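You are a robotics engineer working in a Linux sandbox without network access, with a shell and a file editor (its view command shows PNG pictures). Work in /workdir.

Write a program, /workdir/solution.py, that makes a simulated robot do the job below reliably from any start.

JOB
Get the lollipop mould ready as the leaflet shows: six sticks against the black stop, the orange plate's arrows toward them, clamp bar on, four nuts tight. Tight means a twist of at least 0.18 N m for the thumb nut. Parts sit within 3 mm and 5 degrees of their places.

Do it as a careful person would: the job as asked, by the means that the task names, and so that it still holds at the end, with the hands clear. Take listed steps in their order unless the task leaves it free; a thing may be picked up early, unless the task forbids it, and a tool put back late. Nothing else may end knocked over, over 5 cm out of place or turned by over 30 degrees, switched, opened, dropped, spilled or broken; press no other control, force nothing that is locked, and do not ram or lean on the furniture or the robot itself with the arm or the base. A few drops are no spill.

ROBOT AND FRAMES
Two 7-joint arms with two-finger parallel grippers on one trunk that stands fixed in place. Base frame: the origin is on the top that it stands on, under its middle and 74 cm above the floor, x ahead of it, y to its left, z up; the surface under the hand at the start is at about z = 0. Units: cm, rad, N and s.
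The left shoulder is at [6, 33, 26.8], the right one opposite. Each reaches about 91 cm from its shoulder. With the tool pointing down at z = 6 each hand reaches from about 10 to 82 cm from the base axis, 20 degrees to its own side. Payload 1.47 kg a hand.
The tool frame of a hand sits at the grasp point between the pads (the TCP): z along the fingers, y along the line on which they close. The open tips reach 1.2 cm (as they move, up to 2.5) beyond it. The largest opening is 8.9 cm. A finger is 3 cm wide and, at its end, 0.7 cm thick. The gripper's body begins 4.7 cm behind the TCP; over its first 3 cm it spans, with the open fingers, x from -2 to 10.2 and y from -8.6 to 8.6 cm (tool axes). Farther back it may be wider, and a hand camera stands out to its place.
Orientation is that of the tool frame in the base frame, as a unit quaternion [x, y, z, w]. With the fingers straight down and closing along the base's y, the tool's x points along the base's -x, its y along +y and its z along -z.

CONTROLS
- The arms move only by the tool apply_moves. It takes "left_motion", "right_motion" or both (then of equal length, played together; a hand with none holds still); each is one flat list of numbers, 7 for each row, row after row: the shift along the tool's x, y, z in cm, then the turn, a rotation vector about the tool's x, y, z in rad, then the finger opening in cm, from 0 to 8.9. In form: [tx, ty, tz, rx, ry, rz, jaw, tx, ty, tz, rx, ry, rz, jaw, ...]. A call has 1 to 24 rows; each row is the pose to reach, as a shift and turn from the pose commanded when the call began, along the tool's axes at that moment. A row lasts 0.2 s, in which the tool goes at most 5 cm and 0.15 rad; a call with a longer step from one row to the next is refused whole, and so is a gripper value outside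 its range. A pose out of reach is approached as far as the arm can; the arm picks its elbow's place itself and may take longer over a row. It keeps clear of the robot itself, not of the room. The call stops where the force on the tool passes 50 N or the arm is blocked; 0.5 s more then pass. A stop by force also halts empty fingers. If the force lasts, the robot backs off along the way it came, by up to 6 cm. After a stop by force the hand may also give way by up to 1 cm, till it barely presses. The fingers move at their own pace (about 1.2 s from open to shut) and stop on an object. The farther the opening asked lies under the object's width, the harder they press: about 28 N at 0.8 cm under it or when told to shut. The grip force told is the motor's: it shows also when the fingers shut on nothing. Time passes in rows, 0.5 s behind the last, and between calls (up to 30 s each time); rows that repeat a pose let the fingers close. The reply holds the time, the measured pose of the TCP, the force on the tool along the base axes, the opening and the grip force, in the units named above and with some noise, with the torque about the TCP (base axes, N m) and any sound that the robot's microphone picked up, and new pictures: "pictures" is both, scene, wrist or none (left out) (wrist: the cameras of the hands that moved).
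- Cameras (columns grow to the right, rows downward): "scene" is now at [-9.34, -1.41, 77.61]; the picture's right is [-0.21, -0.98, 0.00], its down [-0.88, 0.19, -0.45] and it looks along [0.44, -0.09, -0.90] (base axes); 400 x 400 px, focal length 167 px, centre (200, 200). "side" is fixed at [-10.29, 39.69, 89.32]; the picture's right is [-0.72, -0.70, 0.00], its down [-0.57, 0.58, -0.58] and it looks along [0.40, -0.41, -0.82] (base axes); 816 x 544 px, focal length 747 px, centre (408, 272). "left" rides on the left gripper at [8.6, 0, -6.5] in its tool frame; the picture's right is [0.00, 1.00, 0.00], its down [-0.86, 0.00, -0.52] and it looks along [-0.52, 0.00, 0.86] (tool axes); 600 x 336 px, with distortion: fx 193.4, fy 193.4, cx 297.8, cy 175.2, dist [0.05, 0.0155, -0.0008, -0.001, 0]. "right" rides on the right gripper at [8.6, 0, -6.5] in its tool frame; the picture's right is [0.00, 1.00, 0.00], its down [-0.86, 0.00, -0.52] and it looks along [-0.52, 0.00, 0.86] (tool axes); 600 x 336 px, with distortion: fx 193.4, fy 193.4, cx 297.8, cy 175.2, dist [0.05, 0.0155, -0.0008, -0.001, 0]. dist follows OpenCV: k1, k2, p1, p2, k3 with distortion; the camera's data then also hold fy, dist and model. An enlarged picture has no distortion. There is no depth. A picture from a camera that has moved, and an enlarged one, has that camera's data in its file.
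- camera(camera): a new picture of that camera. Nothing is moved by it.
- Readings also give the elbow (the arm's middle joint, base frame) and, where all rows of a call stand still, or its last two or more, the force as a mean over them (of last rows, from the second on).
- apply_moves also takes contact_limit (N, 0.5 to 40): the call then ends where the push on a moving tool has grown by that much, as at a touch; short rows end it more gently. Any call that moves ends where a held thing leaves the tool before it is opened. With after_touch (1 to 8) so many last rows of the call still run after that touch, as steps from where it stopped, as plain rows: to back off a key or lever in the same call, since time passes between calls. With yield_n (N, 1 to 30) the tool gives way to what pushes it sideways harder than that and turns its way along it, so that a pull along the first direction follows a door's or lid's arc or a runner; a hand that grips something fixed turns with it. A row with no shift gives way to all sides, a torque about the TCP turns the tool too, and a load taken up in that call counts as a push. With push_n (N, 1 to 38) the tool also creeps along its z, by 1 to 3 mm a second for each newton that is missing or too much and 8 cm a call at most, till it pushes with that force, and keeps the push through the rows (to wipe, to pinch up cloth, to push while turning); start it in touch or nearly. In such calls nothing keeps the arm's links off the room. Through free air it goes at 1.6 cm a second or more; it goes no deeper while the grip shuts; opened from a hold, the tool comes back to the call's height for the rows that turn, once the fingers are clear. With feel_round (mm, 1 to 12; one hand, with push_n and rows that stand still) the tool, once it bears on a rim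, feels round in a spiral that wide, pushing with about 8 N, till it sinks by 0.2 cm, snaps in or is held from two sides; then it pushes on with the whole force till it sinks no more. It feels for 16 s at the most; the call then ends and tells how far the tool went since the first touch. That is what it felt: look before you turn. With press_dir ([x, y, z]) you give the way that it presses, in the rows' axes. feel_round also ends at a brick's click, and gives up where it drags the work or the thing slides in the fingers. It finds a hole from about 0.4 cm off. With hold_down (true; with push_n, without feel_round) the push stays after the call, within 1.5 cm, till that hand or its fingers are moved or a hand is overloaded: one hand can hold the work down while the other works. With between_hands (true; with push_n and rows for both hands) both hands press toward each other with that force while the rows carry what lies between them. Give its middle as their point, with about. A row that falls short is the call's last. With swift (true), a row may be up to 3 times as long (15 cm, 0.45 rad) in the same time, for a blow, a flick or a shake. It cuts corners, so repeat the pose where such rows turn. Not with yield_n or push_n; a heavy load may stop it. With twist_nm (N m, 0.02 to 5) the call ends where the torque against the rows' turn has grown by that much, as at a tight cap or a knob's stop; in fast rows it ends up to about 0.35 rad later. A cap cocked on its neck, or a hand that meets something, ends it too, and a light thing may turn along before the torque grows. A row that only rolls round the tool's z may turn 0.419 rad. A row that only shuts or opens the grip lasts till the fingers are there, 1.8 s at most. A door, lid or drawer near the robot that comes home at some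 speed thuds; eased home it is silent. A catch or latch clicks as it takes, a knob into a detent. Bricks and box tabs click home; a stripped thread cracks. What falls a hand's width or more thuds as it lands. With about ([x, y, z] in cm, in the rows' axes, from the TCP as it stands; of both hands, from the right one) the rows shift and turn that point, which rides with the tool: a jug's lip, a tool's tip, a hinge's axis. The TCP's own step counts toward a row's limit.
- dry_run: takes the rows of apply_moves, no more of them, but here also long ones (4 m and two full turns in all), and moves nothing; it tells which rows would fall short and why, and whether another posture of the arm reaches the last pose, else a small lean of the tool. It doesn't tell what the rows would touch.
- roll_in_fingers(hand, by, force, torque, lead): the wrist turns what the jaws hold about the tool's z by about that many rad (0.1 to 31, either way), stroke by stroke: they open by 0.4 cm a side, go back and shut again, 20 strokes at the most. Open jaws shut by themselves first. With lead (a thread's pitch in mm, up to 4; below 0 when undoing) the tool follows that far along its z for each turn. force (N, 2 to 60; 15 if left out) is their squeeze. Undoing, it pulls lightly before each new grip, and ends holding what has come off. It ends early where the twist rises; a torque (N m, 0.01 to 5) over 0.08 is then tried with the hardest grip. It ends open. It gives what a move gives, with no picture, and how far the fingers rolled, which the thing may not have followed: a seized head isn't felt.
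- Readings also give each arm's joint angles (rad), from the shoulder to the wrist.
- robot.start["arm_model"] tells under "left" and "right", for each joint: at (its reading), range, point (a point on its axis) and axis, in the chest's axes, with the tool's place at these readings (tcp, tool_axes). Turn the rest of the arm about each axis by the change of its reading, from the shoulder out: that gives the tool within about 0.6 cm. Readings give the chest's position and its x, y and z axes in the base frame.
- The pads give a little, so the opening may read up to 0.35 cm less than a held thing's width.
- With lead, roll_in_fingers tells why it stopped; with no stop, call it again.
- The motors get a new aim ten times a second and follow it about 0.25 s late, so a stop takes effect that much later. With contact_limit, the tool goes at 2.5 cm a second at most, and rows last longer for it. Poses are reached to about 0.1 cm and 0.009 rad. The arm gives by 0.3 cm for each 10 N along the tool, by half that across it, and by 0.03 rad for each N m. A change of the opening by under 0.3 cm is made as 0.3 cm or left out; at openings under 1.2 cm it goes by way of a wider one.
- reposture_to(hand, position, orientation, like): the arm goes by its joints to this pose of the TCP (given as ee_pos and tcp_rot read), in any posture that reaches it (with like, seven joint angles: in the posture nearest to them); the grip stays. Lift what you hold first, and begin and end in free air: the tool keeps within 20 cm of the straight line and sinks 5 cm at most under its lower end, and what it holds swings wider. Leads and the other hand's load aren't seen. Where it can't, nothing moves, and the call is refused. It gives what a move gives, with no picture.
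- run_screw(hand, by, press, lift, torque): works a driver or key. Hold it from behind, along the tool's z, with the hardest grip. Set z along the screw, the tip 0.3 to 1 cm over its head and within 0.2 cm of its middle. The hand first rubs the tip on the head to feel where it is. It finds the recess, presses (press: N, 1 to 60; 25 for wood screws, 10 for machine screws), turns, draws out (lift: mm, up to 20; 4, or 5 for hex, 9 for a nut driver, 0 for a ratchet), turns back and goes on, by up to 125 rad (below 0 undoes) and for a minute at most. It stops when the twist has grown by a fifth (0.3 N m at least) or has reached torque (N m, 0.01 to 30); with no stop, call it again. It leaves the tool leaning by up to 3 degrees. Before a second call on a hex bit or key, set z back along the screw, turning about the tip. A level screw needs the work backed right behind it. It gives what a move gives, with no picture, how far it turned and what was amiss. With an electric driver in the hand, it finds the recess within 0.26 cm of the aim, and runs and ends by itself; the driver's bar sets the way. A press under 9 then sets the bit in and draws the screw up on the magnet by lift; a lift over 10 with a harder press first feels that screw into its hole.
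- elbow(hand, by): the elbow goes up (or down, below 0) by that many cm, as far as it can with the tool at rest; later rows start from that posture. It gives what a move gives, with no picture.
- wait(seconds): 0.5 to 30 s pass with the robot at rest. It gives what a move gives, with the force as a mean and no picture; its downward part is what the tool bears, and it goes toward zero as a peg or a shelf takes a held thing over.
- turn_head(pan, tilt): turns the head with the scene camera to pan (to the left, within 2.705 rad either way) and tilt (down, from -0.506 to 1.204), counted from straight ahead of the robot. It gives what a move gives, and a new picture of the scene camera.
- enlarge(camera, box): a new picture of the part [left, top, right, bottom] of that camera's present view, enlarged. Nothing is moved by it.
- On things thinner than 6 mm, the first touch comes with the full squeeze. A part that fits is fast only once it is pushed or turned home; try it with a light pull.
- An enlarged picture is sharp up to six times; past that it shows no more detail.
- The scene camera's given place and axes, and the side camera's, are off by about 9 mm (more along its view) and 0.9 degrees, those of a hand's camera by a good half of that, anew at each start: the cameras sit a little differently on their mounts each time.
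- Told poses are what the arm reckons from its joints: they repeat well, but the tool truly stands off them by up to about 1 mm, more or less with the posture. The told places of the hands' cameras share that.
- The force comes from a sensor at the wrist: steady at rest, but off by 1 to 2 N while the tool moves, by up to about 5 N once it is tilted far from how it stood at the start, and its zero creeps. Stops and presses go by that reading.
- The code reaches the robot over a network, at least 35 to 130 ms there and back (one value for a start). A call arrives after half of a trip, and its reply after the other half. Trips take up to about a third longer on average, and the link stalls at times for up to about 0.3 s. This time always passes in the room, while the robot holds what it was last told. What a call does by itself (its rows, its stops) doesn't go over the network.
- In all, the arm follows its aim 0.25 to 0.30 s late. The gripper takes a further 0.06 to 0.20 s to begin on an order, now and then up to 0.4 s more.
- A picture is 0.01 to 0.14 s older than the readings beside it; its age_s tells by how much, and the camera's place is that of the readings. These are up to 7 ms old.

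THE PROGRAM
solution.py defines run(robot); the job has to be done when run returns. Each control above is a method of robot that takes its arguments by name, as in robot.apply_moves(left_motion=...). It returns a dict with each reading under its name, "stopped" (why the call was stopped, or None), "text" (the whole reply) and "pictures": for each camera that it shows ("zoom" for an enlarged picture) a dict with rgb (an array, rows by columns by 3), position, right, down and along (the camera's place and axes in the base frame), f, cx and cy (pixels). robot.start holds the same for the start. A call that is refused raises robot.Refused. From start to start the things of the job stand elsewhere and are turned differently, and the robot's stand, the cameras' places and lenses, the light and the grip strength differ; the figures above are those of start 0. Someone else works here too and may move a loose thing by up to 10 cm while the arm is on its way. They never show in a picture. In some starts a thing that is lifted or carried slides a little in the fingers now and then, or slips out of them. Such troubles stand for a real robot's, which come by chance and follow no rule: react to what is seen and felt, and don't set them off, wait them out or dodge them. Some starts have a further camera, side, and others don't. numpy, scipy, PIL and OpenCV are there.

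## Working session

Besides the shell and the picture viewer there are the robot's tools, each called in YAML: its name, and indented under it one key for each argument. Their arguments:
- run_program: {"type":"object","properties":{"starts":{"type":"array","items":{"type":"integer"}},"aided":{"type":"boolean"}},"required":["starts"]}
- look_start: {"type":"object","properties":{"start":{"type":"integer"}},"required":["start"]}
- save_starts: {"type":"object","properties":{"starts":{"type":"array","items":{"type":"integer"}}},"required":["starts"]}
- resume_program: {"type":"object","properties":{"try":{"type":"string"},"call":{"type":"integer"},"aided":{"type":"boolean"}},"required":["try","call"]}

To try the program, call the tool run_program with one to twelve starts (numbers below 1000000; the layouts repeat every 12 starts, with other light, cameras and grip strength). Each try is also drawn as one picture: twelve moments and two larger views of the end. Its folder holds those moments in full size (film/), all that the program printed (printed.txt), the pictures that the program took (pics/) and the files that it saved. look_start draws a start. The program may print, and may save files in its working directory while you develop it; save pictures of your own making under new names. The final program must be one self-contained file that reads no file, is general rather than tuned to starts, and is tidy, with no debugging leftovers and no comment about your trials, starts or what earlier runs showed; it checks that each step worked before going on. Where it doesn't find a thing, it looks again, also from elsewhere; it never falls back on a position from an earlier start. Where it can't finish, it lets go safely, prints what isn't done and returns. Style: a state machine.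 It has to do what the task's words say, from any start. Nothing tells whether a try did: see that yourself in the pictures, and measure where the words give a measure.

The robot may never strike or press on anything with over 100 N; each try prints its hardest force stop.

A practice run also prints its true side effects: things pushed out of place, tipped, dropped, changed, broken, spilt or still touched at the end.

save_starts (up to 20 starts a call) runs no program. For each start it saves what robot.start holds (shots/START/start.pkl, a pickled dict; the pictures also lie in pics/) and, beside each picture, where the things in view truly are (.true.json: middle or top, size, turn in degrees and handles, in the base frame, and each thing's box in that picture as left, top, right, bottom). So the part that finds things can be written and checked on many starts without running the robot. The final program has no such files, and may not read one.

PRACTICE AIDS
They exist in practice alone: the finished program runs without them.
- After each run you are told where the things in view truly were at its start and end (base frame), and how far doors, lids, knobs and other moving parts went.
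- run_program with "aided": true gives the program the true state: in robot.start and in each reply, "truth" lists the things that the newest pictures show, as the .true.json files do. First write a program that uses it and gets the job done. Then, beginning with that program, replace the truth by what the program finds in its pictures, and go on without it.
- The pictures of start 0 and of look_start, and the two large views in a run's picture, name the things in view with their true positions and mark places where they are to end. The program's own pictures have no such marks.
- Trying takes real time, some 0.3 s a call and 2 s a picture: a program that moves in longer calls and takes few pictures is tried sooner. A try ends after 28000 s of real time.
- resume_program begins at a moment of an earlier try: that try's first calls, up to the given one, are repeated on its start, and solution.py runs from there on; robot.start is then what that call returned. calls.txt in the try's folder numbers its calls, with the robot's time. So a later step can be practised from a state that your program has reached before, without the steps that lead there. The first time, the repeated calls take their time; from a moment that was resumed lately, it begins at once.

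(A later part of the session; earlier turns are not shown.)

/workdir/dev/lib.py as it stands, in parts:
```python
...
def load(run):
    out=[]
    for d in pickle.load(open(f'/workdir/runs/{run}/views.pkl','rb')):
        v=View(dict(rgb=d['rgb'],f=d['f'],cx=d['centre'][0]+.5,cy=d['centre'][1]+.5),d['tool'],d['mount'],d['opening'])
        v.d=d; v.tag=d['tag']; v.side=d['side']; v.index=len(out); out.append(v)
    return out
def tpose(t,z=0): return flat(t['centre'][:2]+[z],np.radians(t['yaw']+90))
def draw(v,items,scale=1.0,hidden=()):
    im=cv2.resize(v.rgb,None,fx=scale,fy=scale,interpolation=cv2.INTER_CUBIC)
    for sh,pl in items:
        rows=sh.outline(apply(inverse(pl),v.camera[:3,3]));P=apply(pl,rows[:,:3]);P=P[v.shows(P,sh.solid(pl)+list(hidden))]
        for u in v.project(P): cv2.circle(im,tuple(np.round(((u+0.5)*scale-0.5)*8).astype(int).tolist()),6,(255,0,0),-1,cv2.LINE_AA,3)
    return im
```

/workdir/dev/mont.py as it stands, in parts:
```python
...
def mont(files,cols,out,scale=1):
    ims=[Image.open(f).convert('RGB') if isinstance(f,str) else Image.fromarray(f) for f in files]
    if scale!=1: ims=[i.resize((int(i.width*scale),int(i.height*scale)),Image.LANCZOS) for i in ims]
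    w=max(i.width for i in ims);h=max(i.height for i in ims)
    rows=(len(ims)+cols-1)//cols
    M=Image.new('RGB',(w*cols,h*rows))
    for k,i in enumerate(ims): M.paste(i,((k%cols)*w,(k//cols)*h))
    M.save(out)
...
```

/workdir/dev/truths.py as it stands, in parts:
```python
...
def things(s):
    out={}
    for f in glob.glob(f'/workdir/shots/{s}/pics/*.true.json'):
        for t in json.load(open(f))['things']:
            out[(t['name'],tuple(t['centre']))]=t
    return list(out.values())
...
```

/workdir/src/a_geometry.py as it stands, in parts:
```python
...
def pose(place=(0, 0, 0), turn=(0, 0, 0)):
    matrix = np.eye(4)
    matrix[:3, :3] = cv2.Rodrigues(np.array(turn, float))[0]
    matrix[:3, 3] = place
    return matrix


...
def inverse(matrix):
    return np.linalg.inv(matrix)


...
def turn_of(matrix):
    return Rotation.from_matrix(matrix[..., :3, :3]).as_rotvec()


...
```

```bash
cd /workdir && cat src/e_arm.py dev/hooks.py dev/t_collect.py dev/lib.py dev/mk.sh dev/truths.py
```

```text
# ----------------------------------------------------------------------------------------- arm

WIDE_OPEN = 8.9
SWINGS = (0, 0.9, -0.9, 1.7, -1.7)


class Arm:
    """One arm with its gripper and camera."""

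    def __init__(self, robot, side):
        self.robot, self.side = robot, side
        self.sign = 1 if side == "left" else -1
        self.chain = Chain(robot.start["arm_model"][side], np.array(robot.start["chest position"]))
        self.other = None
        self.obstacles = []
        self.read(robot.start)
        self.jaw = WIDE_OPEN
        self.lens = robot.start["pictures"][side]
        self.told_mount = inverse(self.tool) @ told_camera(self.lens)
        self.mount = self.told_mount.copy()
        self.calibrated = False

    def read(self, reply):
        turn = Rotation.from_quat(reply[self.side + "_tcp_rot"]).as_rotvec()
        self.tool = pose(reply[self.side + "_ee_pos"], turn)
        self.q = np.array(reply[self.side + "_joint angles"])
        self.width = reply[self.side + "_grip_width"]
        self.force = np.array(reply[self.side + "_contact_force"])
        self.torque = np.array(reply[self.side + "_wrist_torque"])
        return reply

    # Planning

    def margin(self, q):
        """1 for a comfortable posture, 0 at a joint's limit or at an obstacle."""
        capsules = MAST + self.other.chain.links(self.other.q) + self.obstacles
        return np.minimum(np.minimum(self.chain.slack(q) / 0.25, 1),
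                          self.chain.clearance(q, capsules) / 3)

    def rate(self, goals):
        """The best posture for each goal, and its margin (below 0 where there is none)."""
        goals = np.array(goals)
        seeds = np.array([self.chain.seed(goal, swing) for goal in goals for swing in SWINGS])
        q, reached = self.chain.solve(np.repeat(goals, len(SWINGS), 0), seeds)
        scores = np.where(reached, self.margin(q) - 0.02 * np.abs(q[:, 2]), -9)
        best = scores.reshape(len(goals), -1).argmax(1) + len(SWINGS) * np.arange(len(goals))
        return q[best], scores[best]

    def polar(self, tool, q):
        """Radius, bearing, height, roll and lean; the roll is unwrapped like the last joint."""
        bearing = self.chain.bearing(tool[:3, 3])
        roll = self.chain.sense * (np.pi - q[6])
        roll += wrap(yaw_of(tool) - bearing - roll)
        return np.array([np.hypot(*(tool[:2, 3] - self.chain.shoulder[:2])), bearing, tool[2, 3],
                         roll, lean_of(tool)])

    def arc(self, stops):
        """Poses, a row apart, that swing round the shoulder through the polar stops."""
        def tool_at(radius, bearing, height, roll, lean):
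            place = self.chain.shoulder[:2] + radius * np.array([np.cos(bearing), np.sin(bearing)])
            return downward((*place, height), bearing + roll, lean)

        poses = []
        for a, b in zip(stops, stops[1:]):
            out, around, up, roll, lean = b - a
            length = np.linalg.norm([out, around * max(a[0], b[0]), up])
            count = int(max(length / 4.5, np.hypot(around + roll, lean) / 0.135)) + 1
            poses += [tool_at(*stop) for stop in np.linspace(a, b, count + 1)[1:]]
        return np.array(poses)

    def routes(self, goal, posture, height):
        """Ways to the goal: direct, or by open ground where the hand turns freely."""
        start, end = self.polar(self.tool, self.q), self.polar(goal, posture)
        top = max(start[2], end[2], height)
        up, over = np.r_[start[:2], top, start[3:]], np.r_[end[:2], top, end[3:]]
        hub = [30, np.clip((start[1] + end[1]) / 2, -0.7, 0.7), top]
        for stops in ([start, end] if min(start[2], end[2]) > height - 0.5 else [start, up, over, end],
                      [start, up, np.r_[hub, start[3:]], np.r_[hub, end[3:]], over, end]):
            yield self.arc([stop for last, stop in zip([start + 1] + stops, stops)
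                            if np.abs(stop - last).max() > 1e-6])

    def is_clear(self, poses, posture):
        seeds = np.linspace(self.q, posture, len(poses) + 1)[1:]
        q, reached = self.chain.solve(poses, seeds)
        margins = self.margin(np.vstack([self.q, q]))
        return reached.all() and margins.min() > min(0.1, margins[0] - 0.1, margins[-1] - 0.1)

    def in_reach(self, poses):
        """Asks the robot itself whether it can follow the poses from where it stands."""
        poses = np.array(poses)
        if len(poses) > 24:
            poses = poses[np.linspace(0, len(poses) - 1, 24).astype(int)]
        reply = self.robot.dry_run(**{self.side + "_motion": self.rows(poses, self.jaw)})
        return "short" not in reply["text"]

    # Moving

    def rows(self, poses, jaw):
        steps = inverse(self.tool) @ np.array(poses)
        jaws = np.broadcast_to(jaw, len(steps))
        return np.c_[steps[:, :3, 3], turn_of(steps), jaws].ravel().tolist()

    def send(self, rows, **options):
        """Plays rows and tells why they were stopped, if they were."""
        self.jaw = rows[-1]
        return self.read(self.robot.apply_moves(**{self.side + "_motion": rows}, **options))["stopped"]

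    def follow(self, poses, jaw=None, **options):
        """Goes through the poses; tells whether it got to the last one unhindered."""
        for part in np.array_split(np.array(poses), (len(poses) + 21) // 22):
            stopped = self.send(self.rows(part, self.jaw if jaw is None else jaw), **options)
            if stopped or not self.is_at(part[-1]):
                return False
        return True

    def is_at(self, goal):
        return (gap(self.tool, goal) < 0.7
                and np.linalg.norm(turn_of(inverse(self.tool) @ goal)) < 0.04)

    def line(self, goal, step=4.0, jaw=None, **options):
        change = inverse(self.tool) @ goal
        turn = turn_of(change)
        count = int(max(gap(self.tool, goal) / step, np.linalg.norm(turn) / 0.135)) + 1
        return self.follow([self.tool @ pose(share * change[:3, 3], share * turn)
                            for share in np.arange(1, count + 1) / count], jaw, **options)

    def reposture(self, goal, posture):
        try:
            self.read(self.robot.reposture_to(
                hand=self.side, position=goal[:3, 3].tolist(), like=posture.tolist(),
                orientation=Rotation.from_matrix(goal[:3, :3]).as_quat().tolist()))
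        except self.robot.Refused:
            return False
        return self.is_at(goal)

    def travel(self, goal, height=0.0, jaw=None):
        """Takes the tool through free air, no lower than the height on the way, to the goal."""
        (posture,), (score,) = self.rate([goal])
        if score < 0:
            raise Trouble(f"the {self.side} hand cannot get to {goal[:3, 3].round(1)}")
        for poses in self.routes(goal, posture, height):
            if self.is_clear(poses, posture) and self.in_reach(poses):
                if self.follow(poses, jaw):
                    return posture
                break
        above = raised(goal, max(0, 18 - goal[2, 3]))
        self.line(raised(self.tool, max(0, 18 - self.tool[2, 3])), jaw=jaw)
        high = self.chain.solve(above[None], posture[None])[0][0]
        if not (self.reposture(above, high) and self.line(goal)):
            raise Trouble(f"the {self.side} hand did not get to {goal[:3, 3].round(1)}")
        return posture

    def fingers(self, jaw):
        self.send([0, 0, 0, 0, 0, 0, jaw])
        return self.width

    def park(self):
        self.travel(downward((30, 56 * self.sign, 26), 1.6 * self.sign), height=20)

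    # Looking

    def camera_at(self, target, distance, yaw, lean):
        """The tool pose from which the camera looks straight at the target."""
        tool = downward((0, 0, 0), yaw, lean)
        return shifted(tool, np.array(target) - apply(tool @ self.mount, (0, 0, distance)))

    def look(self, points=None):
        """A picture that just takes in the points; without points, a wide one."""
        height, width = self.lens["rgb"].shape[:2]
        size = np.array([width, height])
        middle, span = size / 2, 0.8
        if points is not None:
            local = apply(inverse(self.tool @ self.mount), points)
            rays = np.clip(local[:, :2] / np.maximum(local[:, 2:], 0.1), -2, 2)
            rays *= 1 + self.lens.get("dist", [0])[0] * np.sum(rays ** 2, 1, keepdims=True)
            pixels = np.clip(self.lens["f"] * rays + (self.lens["cx"], self.lens["cy"]), 0, size)
            middle = (pixels.min(0) + pixels.max(0)) / 2
            span = np.clip(1.1 * np.max(np.ptp(pixels, axis=0) / size), 1 / 6, 0.9)
        corner = np.clip(middle - span * size / 2, 0, size - span * size)
        box = np.r_[corner, corner + span * size].round().astype(int).tolist()
        picture = self.robot.enlarge(camera=self.side, box=box)["pictures"]["zoom"]
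        self.tool[:3, :3] = (told_camera(picture) @ inverse(self.told_mount))[:3, :3]
        return View(picture, self.tool.copy(), self.mount, self.width)


# ======== development hooks ========
import pickle, time, os
np.set_printoptions(precision=2, suppress=True, linewidth=200)
VIEWS=[]; NOW={'t':0,'truth':None,'tag':''}
class Spy:
    def __init__(s,r): s.r=r; s.start=r.start; s.Refused=r.Refused; s.f=open('trace.txt','w'); s.n=0; NOW['truth']=r.start.get('truth'); NOW['spy']=s
    def note(s,*a): print('   #',*a,file=s.f,flush=True)
    def __getattr__(s,k):
        def call(**kw):
            t=time.time()
            try: rep=getattr(s.r,k)(**kw)
            except s.r.Refused as e:
                print('REFUSED',k,e,file=s.f,flush=True); raise
            s.n+=1
            if 'time' in rep: NOW['t']=rep['time']
            if rep.get('truth'): NOW['truth']=rep['truth']
            h=kw.get('hand') or ('left' if 'left_motion' in kw else 'right' if 'right_motion' in kw else None)
            o=f"{s.n} {NOW['t']:.1f} {k} dt{time.time()-t:.1f} "
            if k=='dry_run': o+=rep['text'].replace('\n',' ')[:260]
            elif h:
                T=pose(rep[h+'_ee_pos'],Rotation.from_quat(rep[h+'_tcp_rot']).as_rotvec())
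                o+=f"{h[0].upper()} n{len(kw.get(h+'_motion',[]))//7} {rep[h+'_ee_pos']} y{np.degrees(yaw_of(T)):.1f} l{lean_of(T):.2f} w{rep[h+'_grip_width']} g{rep[h+'_grip_force']} F{rep[h+'_contact_force']} T{rep[h+'_wrist_torque']} q{np.round(rep[h+'_joint angles'],1).tolist()} "+rep['text'].split('head pan')[-1].partition('\n')[2].replace('\n',' ')[:150]
            elif k=='enlarge': o+=f"{kw} view{len(VIEWS)}"
            print(o,file=s.f,flush=True)
            return rep
        return call
_look=Arm.look
def look(self,*a,**k):
    v=_look(self,*a,**k)
    VIEWS.append(dict(tag=NOW['tag'],side=self.side,t=NOW['t'],truth=NOW['truth'],rgb=v.rgb,f=v.focal,centre=v.centre,tool=v.tool.copy(),mount=v.mount.copy(),told=self.told_mount,opening=v.opening)); v.index=len(VIEWS)-1
    return v
Arm.look=look
def dump(): pickle.dump(VIEWS,open('views.pkl','wb'))
def truth(name): return [t for t in NOW['truth'] if name in t['name']]
def tpose(t,z=0): return flat(t['centre'][:2]+[z],np.radians(t['yaw']+90))
def run(robot):
    robot=Spy(robot)
    T0={t['name']+str(i):t for i,t in enumerate(robot.start['truth'])}
    get=lambda n:[t for t in T0.values() if n in t['name']]
    L,R=Arm(robot,'left'),Arm(robot,'right');L.other=R;R.other=L
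    M=tpose(get('mould base')[0]); my=yaw_of(M)
    def tryit(A,tag,goals,pts,jaw=None):
        q,sc=A.rate(goals); i=int(np.argmax(np.minimum(sc,0.7)-0.01*np.arange(len(sc))))
        try: A.travel(goals[i],height=9,jaw=jaw)
        except Trouble as e: print('TROUBLE',tag,e); return
        NOW['tag']=tag; A.look(pts)
    box=lambda P,x,y,z:apply(P,[(a*x,b*y,z) for a in(-1,1) for b in(-1,1)])
    try:
        L.park();R.park()
        for A in(L,R):
            s=A.sign
            for y in(36,8):
                tryit(A,'survey',[downward((34,s*y,28),s*0.15+(0.3 if y>30 else 0)*s*0,0.4)],None)
            for yaw,lean,d in((0,0.3,24),(1.2,0,20),(2.3,0,18),(3.3,0,20)):
                tryit(A,'calib',[A.camera_at(apply(M,(0,dy,2)),d+dd,my+s*(yaw+da),lean) for dd in(0,4) for da in(0,0.3,-0.3) for dy in(0,-5,5)],box(M,8,15.5,2))
            if A is L:
                t=get('lollipop stick')[2];P=tpose(t)
                tryit(A,'stick',[downward(t['centre'][:2]+[8],yaw_of(P)+a) for a in(0,np.pi)],box(P,6,3,2),2.2)
                for t in get('thumb nut')[:3:2]:
                    tryit(A,'nut',[downward(apply(downward(t['centre'][:2]+[5.5],y,l),(0,0,-2)),y,l) for l in(0,-.3,.5,-.5) for y in np.arange(0,6.2,0.5)],box(tpose(t),2.5,2.5,1),4.5)
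            else:
                for n in('top plate','clamp bar'):
                    t=get(n)[0];P=tpose(t)
                    tryit(A,n+' far',[A.camera_at(t['centre'],24,yaw_of(P)+a,l) for l in(.3,0.5,0) for a in(0,np.pi,1.57,-1.57)],box(P,4,16,2),8.9)
                    tryit(A,n,[downward(apply(downward(t['centre'][:2]+[8],yaw_of(P)+a,l),(0,0,-2)),yaw_of(P)+a,l) for l in(0,.3,.5) for a in(1.5708,-1.5708)],box(P,4,16,2),8.0)
            A.fingers(8.9);A.park()
    finally: dump()
    print('fallbacks',open('trace.txt').read().count('reposture'),'short',open('trace.txt').read().count('short'))
import sys,pickle,glob,time,os
sys.path[:0]=['/workdir/dev']
exec(''.join(open(f).read() for f in sorted(glob.glob('/workdir/src/[a-z]_*.py'))))
from mont import mont
np.set_printoptions(precision=3,suppress=True,linewidth=200)
def load(run):
    out=[]
    for d in pickle.load(open(f'/workdir/runs/{run}/views.pkl','rb')):
        v=View(dict(rgb=d['rgb'],f=d['f'],cx=d['centre'][0]+.5,cy=d['centre'][1]+.5),d['tool'],d['mount'],d['opening'])
        v.d=d; v.tag=d['tag']; v.side=d['side']; v.index=len(out); out.append(v)
    return out
def tpose(t,z=0): return flat(t['centre'][:2]+[z],np.radians(t['yaw']+90))
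def draw(v,items,scale=1.0,hidden=()):
    im=cv2.resize(v.rgb,None,fx=scale,fy=scale,interpolation=cv2.INTER_CUBIC)
    for sh,pl in items:
        rows=sh.outline(apply(inverse(pl),v.camera[:3,3]));P=apply(pl,rows[:,:3]);P=P[v.shows(P,sh.solid(pl)+list(hidden))]
        for u in v.project(P): cv2.circle(im,tuple(np.round(((u+0.5)*scale-0.5)*8).astype(int).tolist()),6,(255,0,0),-1,cv2.LINE_AA,3)
    return im
#!/bin/bash
cd /workdir; cat src/[a-z]_*.py > dev/main.py
if [ -n "$1" ]; then cat dev/main.py dev/hooks.py dev/$1.py > solution.py; else cp dev/main.py solution.py; fi
python3 -m py_compile solution.py; wc -l dev/main.py; date
import json,glob,numpy as np
def things(s):
    out={}
    for f in glob.glob(f'/workdir/shots/{s}/pics/*.true.json'):
        for t in json.load(open(f))['things']:
            out[(t['name'],tuple(t['centre']))]=t
    return list(out.values())
def mould(s):
    t=[t for t in things(s) if 'base' in t['name']][0]
    return np.array(t['centre'][:2]),np.radians(t['yaw']+90)
def rot(a): return np.array([[np.cos(a),-np.sin(a)],[np.sin(a),np.cos(a)]])
if __name__=='__main__':
    for s in range(12):
        c,a=mould(s)
        o=f'{s:2d} '
        for X in(-3.9,3.9):
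            for Y in(-13.1,13.1):
                p=c+rot(a)@[X,Y]
                o+=f'({p[0]:5.1f},{p[1]:5.1f}) L{np.hypot(*(p-[6,33])):3.0f} R{np.hypot(*(p-[6,-33])):4.1f} M{np.hypot(*p):3.0f} | '
        print(o)
```

View /workdir/start0/pics/000_side.png

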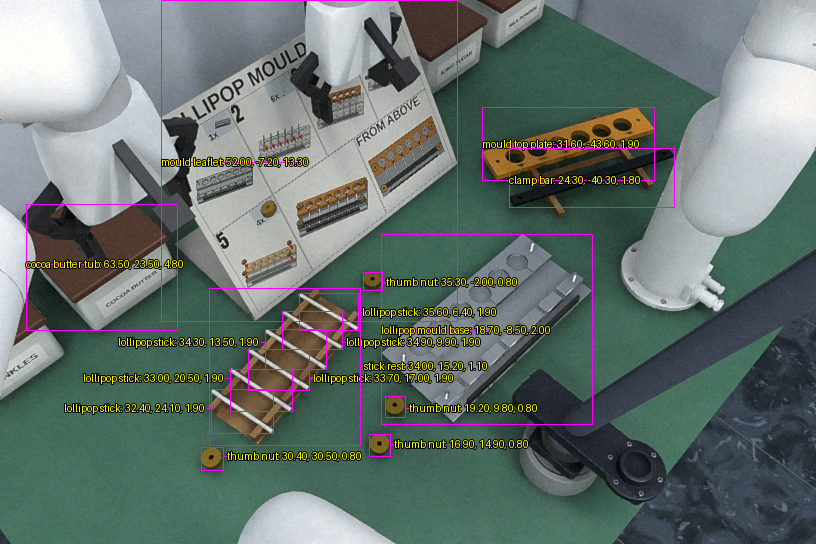

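```bash
cd /workdir && cat dev/mont.py dev/v1.py; ls runs | tail -30; sed -n 1,60p runs/009_start12/trace.txt | cut -c1-200
```

```text
import sys
from PIL import Image
import numpy as np
def mont(files,cols,out,scale=1):
    ims=[Image.open(f).convert('RGB') if isinstance(f,str) else Image.fromarray(f) for f in files]
    if scale!=1: ims=[i.resize((int(i.width*scale),int(i.height*scale)),Image.LANCZOS) for i in ims]
    w=max(i.width for i in ims);h=max(i.height for i in ims)
    rows=(len(ims)+cols-1)//cols
    M=Image.new('RGB',(w*cols,h*rows))
    for k,i in enumerate(ims): M.paste(i,((k%cols)*w,(k//cols)*h))
    M.save(out)
if __name__=='__main__':
    mont(sys.argv[3:],int(sys.argv[2]),sys.argv[1])
from lib import *
from truths import things
ims=[]
for s in range(12,24):
    V=[v for v in load(f'009_start{s}') if v.tag=='survey']; T=things(s%12)
    o=f'{s}: '
    for part,name,h in((MOULD,'mould base',0),(PLATE,'top plate',1.4),(BAR,'clamp bar',1.4),(STICK,'lollipop stick',1.9),(NUT,'thumb nut',0)):
        tt=[t for t in T if name in t['name']];best=np.zeros(len(tt));false=[];t0=time.time()
        for v in V:
            for p,sc in spot(v,part,h):
                d=[np.hypot(*(p[:2,3]-t['centre'][:2])) for t in tt];i=np.argmin(d)
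                if d[i]<2: best[i]=max(best[i],sc)
                else: false.append((v.index,p[:2,3].round().tolist(),round(sc,2)))
        o+=f'\n  {part.name} {best.round(2)} t{(time.time()-t0)/4:.1f} F{false}'
    print(o)
    if s in(12,17,22):
        for v in V:
            rgb,sh,_=v.plan((0,-70),(62,70),1.5,4); c=colours(rgb)
            m=np.dstack([c['orange']+c['brass']+c['pale']*.5+c['white']*.5,c['brass']+c['pale']*.5+c['white']*.5+c['orange']*.4,c['black']+c['pale']*.5+c['white']*.5]).clip(0,1)*255*sh[...,None]
            ims.append(np.hstack([rgb,m.astype(np.uint8)]))
mont(ims,4,'/workdir/dev/m1.png',0.9)
002_start0
003_start0
004_start0
005_start0
006_start1
006_start10
006_start2
006_start3
006_start6
006_start9
007_start6
008_start6
009_start12
009_start13
009_start14
009_start15
009_start16
009_start17
009_start18
009_start19
009_start20
009_start21
009_start22
009_start23
1 0.0 dry_run dt0.3 every row is in reach
2 3.1 apply_moves dt5.0 L n12 [29.95, 56.0, 26.0] y91.8 l0.00 w8.89 g0.0 F[-0.3, -0.2, 0.5] T[0.03, -0.05, 0.0] q[0.6, -1.0, -0.9, 2.3, -0.7, 1.6, -1.6] 
3 3.1 dry_run dt0.3 every row is in reach
4 6.6 apply_moves dt5.3 R n14 [29.95, -56.03, 25.94] y-91.9 l0.01 w8.89 g0.1 F[0.1, -0.8, 0.0] T[0.07, 0.01, -0.03] q[-0.1, -0.6, -0.5, 2.4, -0.3, 1.3, -2.0] 
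5 6.6 dry_run dt0.4 every row is in reach
6 9.6 apply_moves dt3.8 L n12 [34.0, 36.04, 27.98] y8.7 l0.40 w8.89 g0.0 F[-0.4, -0.5, -0.7] T[0.05, -0.01, -0.01] q[1.3, -0.9, -1.0, 2.1, -0.5, 1.9, -2.4] 
7 9.6 enlarge dt1.0 {'camera': 'left', 'box': [60, 34, 540, 302]} view0
8 9.6 dry_run dt0.2 every row is in reach
9 11.9 apply_moves dt3.7 L n8 [33.94, 7.95, 27.97] y8.6 l0.40 w8.89 g0.1 F[-0.4, -0.1, -0.5] T[0.02, -0.05, 0.01] q[2.0, -0.5, -1.2, 2.0, -0.1, 1.5, -2.1] 
10 11.9 enlarge dt1.6 {'camera': 'left', 'box': [60, 34, 540, 302]} view1
11 11.9 dry_run dt0.3 every row is in reach
12 13.8 apply_moves dt2.4 L n6 [19.1, -8.43, 16.68] y-1.0 l0.31 w8.89 g0.1 F[-0.4, -0.9, -0.7] T[0.1, 0.0, -0.02] q[2.9, -0.3, -1.7, 2.2, 0.0, 1.1, -2.0] 
13 13.8 enlarge dt0.8 {'camera': 'left', 'box': [144, 85, 450, 256]} view2
14 13.8 dry_run dt0.2 every row is in reach
15 16.5 apply_moves dt3.6 L n10 [18.01, -10.13, 12.66] y67.7 l0.00 w8.89 g0.0 F[-0.3, 0.3, -0.4] T[-0.05, -0.03, 0.0] q[2.5, 0.2, -1.2, 2.3, 0.3, 0.8, -0.9] 
16 16.5 enlarge dt0.9 {'camera': 'left', 'box': [0, 0, 540, 302]} view3
17 16.5 dry_run dt0.2 every row is in reach
18 19.0 apply_moves dt3.6 L n9 [19.2, -9.18, 10.97] y131.3 l0.00 w8.89 g0.0 F[0.0, 0.1, 0.1] T[-0.01, -0.01, 0.0] q[2.6, 0.4, -1.4, 2.3, 0.6, 0.8, 0.0] 
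19 19.0 enlarge dt0.9 {'camera': 'left', 'box': [60, 0, 600, 302]} view4
20 19.0 dry_run dt0.3 every row is in reach
21 21.2 apply_moves dt3.7 L n8 [20.52, -8.3, 12.67] y-172.2 l0.00 w8.89 g0.1 F[0.0, 0.0, 0.0] T[0.0, 0.0, 0.0] q[2.7, 0.6, -1.6, 2.3, 0.8, 1.0, 0.8] 
22 21.2 enlarge dt0.9 {'camera': 'left', 'box': [80, 28, 511, 269]} view5
23 21.2 dry_run dt0.3 every row is in reach
24 24.5 apply_moves dt4.6 L n13 [30.95, 5.58, 12.66] y87.1 l0.00 w2.24 g0.1 F[0.0, 0.2, -0.2] T[-0.05, -0.01, 0.0] q[2.8, 0.4, -2.0, 2.5, 0.5, 0.9, -1.2] 
25 27.5 apply_moves dt4.9 L n12 [33.63, 17.05, 8.1] y10.2 l0.00 w2.24 g0.1 F[-0.3, 0.0, 0.0] T[-0.01, -0.04, 0.01] q[2.7, 0.4, -2.2, 2.7, 0.5, 0.7, -2.8] 
26 27.5 enlarge dt1.1 {'camera': 'left', 'box': [167, 99, 429, 246]} view6
27 27.5 dry_run dt0.5 left hand would fall short: row 5, 6 (row 5: joint 1, 7 at its end (1 is at the shoulder); short by 2.4 cm and 0.052 rad; another posture of the arm reaches the last pose)
28 27.5 dry_run dt0.4 left hand would fall short: row 8, 9, 10, 11 (row 8: joint 1, 7 at its end (1 is at the shoulder); short by 0.2 cm and 0.122 rad; another posture of the arm reaches the last pose
29 28.9 apply_moves dt1.6 L n3 [33.62, 17.02, 17.95] y10.3 l-0.00 w4.52 g0.0 F[-0.3, 0.0, -0.3] T[0.01, -0.04, 0.0] q[2.8, 0.6, -2.4, 2.6, 0.5, 1.1, -2.8] 
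30 32.3 reposture_to dt5.7 L n0 [30.42, 30.55, 18.03] y0.3 l0.00 w4.52 g0.1 F[-0.1, -0.2, -0.2] T[0.03, -0.01, 0.0] q[0.8, -1.0, -0.6, 2.8, -0.5, 1.2, -2.6] 
31 33.4 apply_moves dt2.3 L n3 [30.4, 30.5, 7.41] y-0.2 l0.00 w4.52 g0.1 F[-0.1, 0.0, -0.2] T[0.0, -0.01, 0.0] q[0.8, -0.7, -0.8, 3.0, -0.7, 0.8, -2.6] 
32 33.4 enlarge dt0.8 {'camera': 'left', 'box': [241, 147, 361, 215]} view7
33 33.4 dry_run dt0.2 every row is in reach
34 35.8 apply_moves dt3.3 L n8 [19.1, 9.75, 7.45] y-0.2 l-0.00 w4.52 g0.0 F[-0.2, 0.3, -0.3] T[-0.04, -0.02, -0.01] q[1.3, -0.4, -0.3, 2.9, -0.2, 0.6, -1.9] 
35 35.8 enlarge dt0.9 {'camera': 'left', 'box': [237, 148, 355, 214]} view8
36 37.4 apply_moves dt1.9 L n1 [19.11, 9.77, 7.44] y-0.2 l-0.00 w8.89 g0.0 F[0.0, 0.1, -0.1] T[-0.01, 0.0, 0.0] q[1.3, -0.4, -0.3, 2.9, -0.2, 0.6, -1.9] 
37 37.4 dry_run dt0.7 every row is in reach
38 42.6 apply_moves dt7.7 L n19 [29.98, 56.05, 25.85] y91.8 l0.01 w8.89 g0.1 F[0.0, 0.1, -0.3] T[-0.02, 0.0, 0.0] q[0.4, -0.9, -0.9, 2.4, -0.6, 1.5, -1.7] 
39 42.6 dry_run dt0.7 every row is in reach
40 45.6 apply_moves dt4.7 R n12 [33.91, -35.9, 27.89] y-8.1 l0.40 w8.89 g0.1 F[-0.7, -0.1, -0.3] T[0.03, -0.07, -0.04] q[0.4, -0.4, -0.5, 2.2, -0.1, 1.7, -3.0] 
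41 45.6 enlarge dt0.9 {'camera': 'right', 'box': [60, 34, 540, 302]} view9
42 45.6 dry_run dt0.3 every row is in reach
43 48.0 apply_moves dt3.2 R n8 [34.13, -8.04, 28.03] y-8.7 l0.40 w8.89 g0.2 F[-0.7, 0.0, -0.2] T[0.0, -0.08, -0.04] q[0.7, -0.1, -0.1, 2.0, 0.2, 1.6, -2.5] 
44 48.0 enlarge dt1.4 {'camera': 'right', 'box': [60, 34, 540, 302]} view10
45 48.0 dry_run dt0.2 every row is in reach
46 49.9 apply_moves dt2.6 R n5 [19.44, -8.38, 16.56] y-0.9 l0.30 w8.89 g0.0 F[-0.2, -0.1, 0.4] T[0.01, -0.04, -0.02] q[0.8, -0.4, 0.1, 2.6, 0.3, 1.1, -2.4] 
47 49.9 enlarge dt1.0 {'camera': 'right', 'box': [143, 83, 452, 256]} view11
48 49.9 dry_run dt0.2 every row is in reach
49 52.5 apply_moves dt3.6 R n10 [18.29, -6.93, 12.72] y-69.9 l0.01 w8.89 g0.1 F[-0.2, -0.1, 0.1] T[0.0, -0.02, -0.02] q[0.6, -0.6, 0.5, 2.8, 0.4, 0.9, -1.1] 
50 52.5 enlarge dt1.0 {'camera': 'right', 'box': [60, 0, 600, 302]} view12
51 52.5 dry_run dt0.2 every row is in reach
52 55.0 apply_moves dt3.8 R n9 [19.08, -8.2, 11.05] y-132.8 l-0.01 w8.89 g0.1 F[-0.2, -0.1, 0.2] T[0.01, -0.03, -0.01] q[0.4, -0.6, 0.7, 2.8, 0.5, 0.9, -0.1] 
53 55.0 enlarge dt1.8 {'camera': 'right', 'box': [0, 0, 540, 302]} view13
54 55.0 dry_run dt0.2 every row is in reach
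55 57.3 apply_moves dt3.2 R n8 [20.24, -8.83, 12.75] y169.7 l0.00 w8.89 g0.0 F[-0.1, 0.0, -0.2] T[0.0, 0.0, -0.02] q[0.2, -0.7, 0.8, 2.8, 0.6, 1.0, 0.7] 
56 57.3 enlarge dt1.3 {'camera': 'right', 'box': [85, 27, 515, 268]} view14
57 57.3 dry_run dt0.2 every row is in reach
58 62.4 apply_moves dt6.8 R n22 [32.5, -43.8, 16.37] y-23.6 l0.30 w8.89 g0.1 F[-0.4, 0.1, -0.1] T[-0.03, -0.05, -0.03] q[0.3, -0.4, -0.6, 2.5, -0.2, 1.2, -2.9] 
59 62.4 enlarge dt1.3 {'camera': 'right', 'box': [142, 86, 449, 258]} view15
60 62.4 dry_run dt2.9 right hand would fall short: row 17, 18, 19, 20, 21, 22, 23, 24 (row 17: joint 2, 7 at its end (1 is at the shoulder); short by 0.3 cm and 1.798 rad; another posture of the arm r
```

```bash
cd /workdir/dev && cat > v2.py <<'EOF'
from lib import *
from truths import things
ims=[]
for s in range(12,24):
    V=load(f'009_start{s}'); T=things(s%12); t=[t for t in T if 'mould base' in t['name']][0]
    M=tpose(t)@pose((-0.17,0,0))
    res={}
    for side in('left','right'):
        C=[v for v in V if v.tag=='calib' and v.side==side]
        rng=np.random.default_rng(s)
        t0=time.time()
        g=M@pose((*rng.uniform(-1,1,2),0),(0,0,rng.uniform(-.04,.04)))
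        # per-view fits first
        f=Fit(MOULD,g,(1.5,1.5,0.1,0.003,0.003,0.06),C,mount_spread=(0.6,0.6,1.0,0.015,0.015,0.015))
        f2=Fit(MOULD,f.place,(.3,.3,0.1,0.003,0.003,0.01),C,mount_spread=(0.3,0.3,.3,0.005,0.005,0.005))
        d=inverse(M)@f2.place; dm=inverse(C[0].d['told'])@C[0].mount
        print(s,side[0],len(C),f'sup {f.support:.2f} {f2.support:.2f} n{f2.seen}',d[:3,3].round(2),turn_of(d).round(3),'mount',dm[:3,3].round(2),turn_of(dm).round(3),f'{time.time()-t0:.1f}s')
        if s==12 and side=='left': ims+=[draw(v,[(MOULD,f2.place)]) for v in C]
print(ims[0].shape)
mont(ims,2,'m1.png')
EOF
python3 v2.py
```

```text
12 l 4 sup 0.66 0.64 n1972 [-0.02 -0.02  0.24] [ 0.002 -0.001  0.015] mount [ 0.16  0.45 -1.13] [ 0.005  0.009 -0.028] 0.7s
12 r 4 sup 0.69 0.68 n2083 [ 0.02  0.01 -0.01] [-0.002 -0.001 -0.005] mount [ 0.35 -0.2   1.02] [-0.006 -0.005  0.003] 0.6s
13 l 4 sup 0.82 0.82 n2036 [-0.01  0.08  0.05] [ 0.001 -0.001 -0.004] mount [-0.2   0.15  0.72] [-0.006  0.003 -0.008] 0.6s
13 r 4 sup 0.76 0.76 n2077 [-0.04  0.05 -0.21] [ 0.001 -0.001 -0.001] mount [-0.38 -0.3   0.55] [ 0.    -0.006 -0.004] 0.6s
14 l 4 sup 0.81 0.80 n2040 [ 0.02  0.05 -0.13] [0.002 0.002 0.012] mount [ 0.32 -0.01 -0.79] [-0.002  0.01  -0.004] 0.6s
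14 r 4 sup 0.69 0.69 n2030 [-0.02 -0.01  0.07] [ 0.001 -0.001  0.002] mount [0.23 0.3  0.27] [-0.003  0.002  0.003] 0.6s
15 l 3 sup 0.75 0.76 n1561 [-0.07 -0.09  0.18] [-0.003  0.001 -0.016] mount [ 0.06  0.13 -0.01] [ 0.009 -0.015  0.022] 0.4s
15 r 4 sup 0.66 0.67 n2056 [ 0.01 -0.07  0.01] [-0.001 -0.002 -0.003] mount [ 0.03  0.2  -0.38] [ 0.007 -0.001 -0.014] 0.6s
16 l 4 sup 0.80 0.80 n2031 [-0.05 -0.01  0.03] [0.    0.    0.001] mount [ 0.27  0.35 -0.38] [-0.003  0.002 -0.012] 0.6s
16 r 4 sup 0.84 0.83 n2115 [ 0.05 -0.04  0.01] [ 0.    -0.    -0.003] mount [-0.08 -0.7  -1.27] [ 0.003  0.    -0.001] 0.6s
17 l 4 sup 0.79 0.79 n2019 [-0.04 -0.08 -0.05] [-0.001  0.001  0.002] mount [0.4  0.11 0.54] [ 0.001 -0.    -0.008] 0.7s
17 r 4 sup 0.81 0.82 n2068 [-0.01 -0.04 -0.  ] [ 0.001  0.002 -0.001] mount [-0.11 -0.08  0.62] [-0.004  0.008 -0.013] 0.6s
18 l 4 sup 0.86 0.85 n2028 [-0.1   0.1  -0.24] [ 0.001 -0.     0.005] mount [ 0.22  0.52 -0.63] [-0.004  0.001 -0.004] 0.6s
18 r 4 sup 0.70 0.70 n1954 [-0.04  0.02  0.12] [ 0.002 -0.002  0.012] mount [ 0.07  0.63 -0.67] [-0.006  0.007 -0.012] 0.6s
19 l 4 sup 0.81 0.81 n2115 [-0.   -0.14 -0.3 ] [-0.003 -0.003  0.006] mount [-0.03 -0.79 -0.86] [0.008 0.005 0.   ] 0.6s
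19 r 4 sup 0.79 0.78 n2019 [-0.01 -0.05 -0.09] [0.    0.    0.013] mount [-0.53  0.41 -0.21] [ 0.002 -0.005 -0.001] 0.6s
20 l 4 sup 0.78 0.77 n1949 [-0.05 -0.09 -0.02] [-0.002 -0.001  0.001] mount [0.33 1.05 1.32] [-0.    -0.002 -0.005] 0.7s
20 r 4 sup 0.78 0.78 n2065 [-0.04 -0.02  0.06] [-0.001  0.001 -0.004] mount [ 0.38  0.03 -0.24] [ 0.009 -0.001  0.004] 0.6s
21 l 4 sup 0.80 0.80 n1966 [-0.01  0.04 -0.02] [ 0.001 -0.001 -0.001] mount [0.32 0.47 0.43] [ 0.007  0.012 -0.016] 0.6s
21 r 4 sup 0.68 0.69 n2083 [ 0.03  0.08 -0.17] [ 0.003 -0.002  0.008] mount [ 0.28 -0.29  0.53] [-0.005  0.01  -0.012] 0.6s
22 l 4 sup 0.80 0.80 n2079 [-0.02  0.03  0.04] [-0.001  0.001  0.01 ] mount [-0.25 -0.48  0.85] [-0.011  0.    -0.004] 0.7s
22 r 4 sup 0.72 0.73 n2040 [-0.02  0.03 -0.22] [-0.002  0.001  0.005] mount [0.11 0.36 0.6 ] [ 0.004 -0.001  0.011] 0.6s
23 l 4 sup 0.78 0.78 n2059 [-0.13  0.03  0.13] [0.002 0.001 0.015] mount [-0.04 -0.12  0.56] [ 0.012  0.006 -0.007] 0.7s
23 r 4 sup 0.77 0.77 n2109 [-0.06 -0.01  0.  ] [-0.001  0.002 -0.003] mount [ 0.56 -0.6  -0.22] [ 0.002 -0.008  0.008] 0.7s
(332, 600, 3)
```

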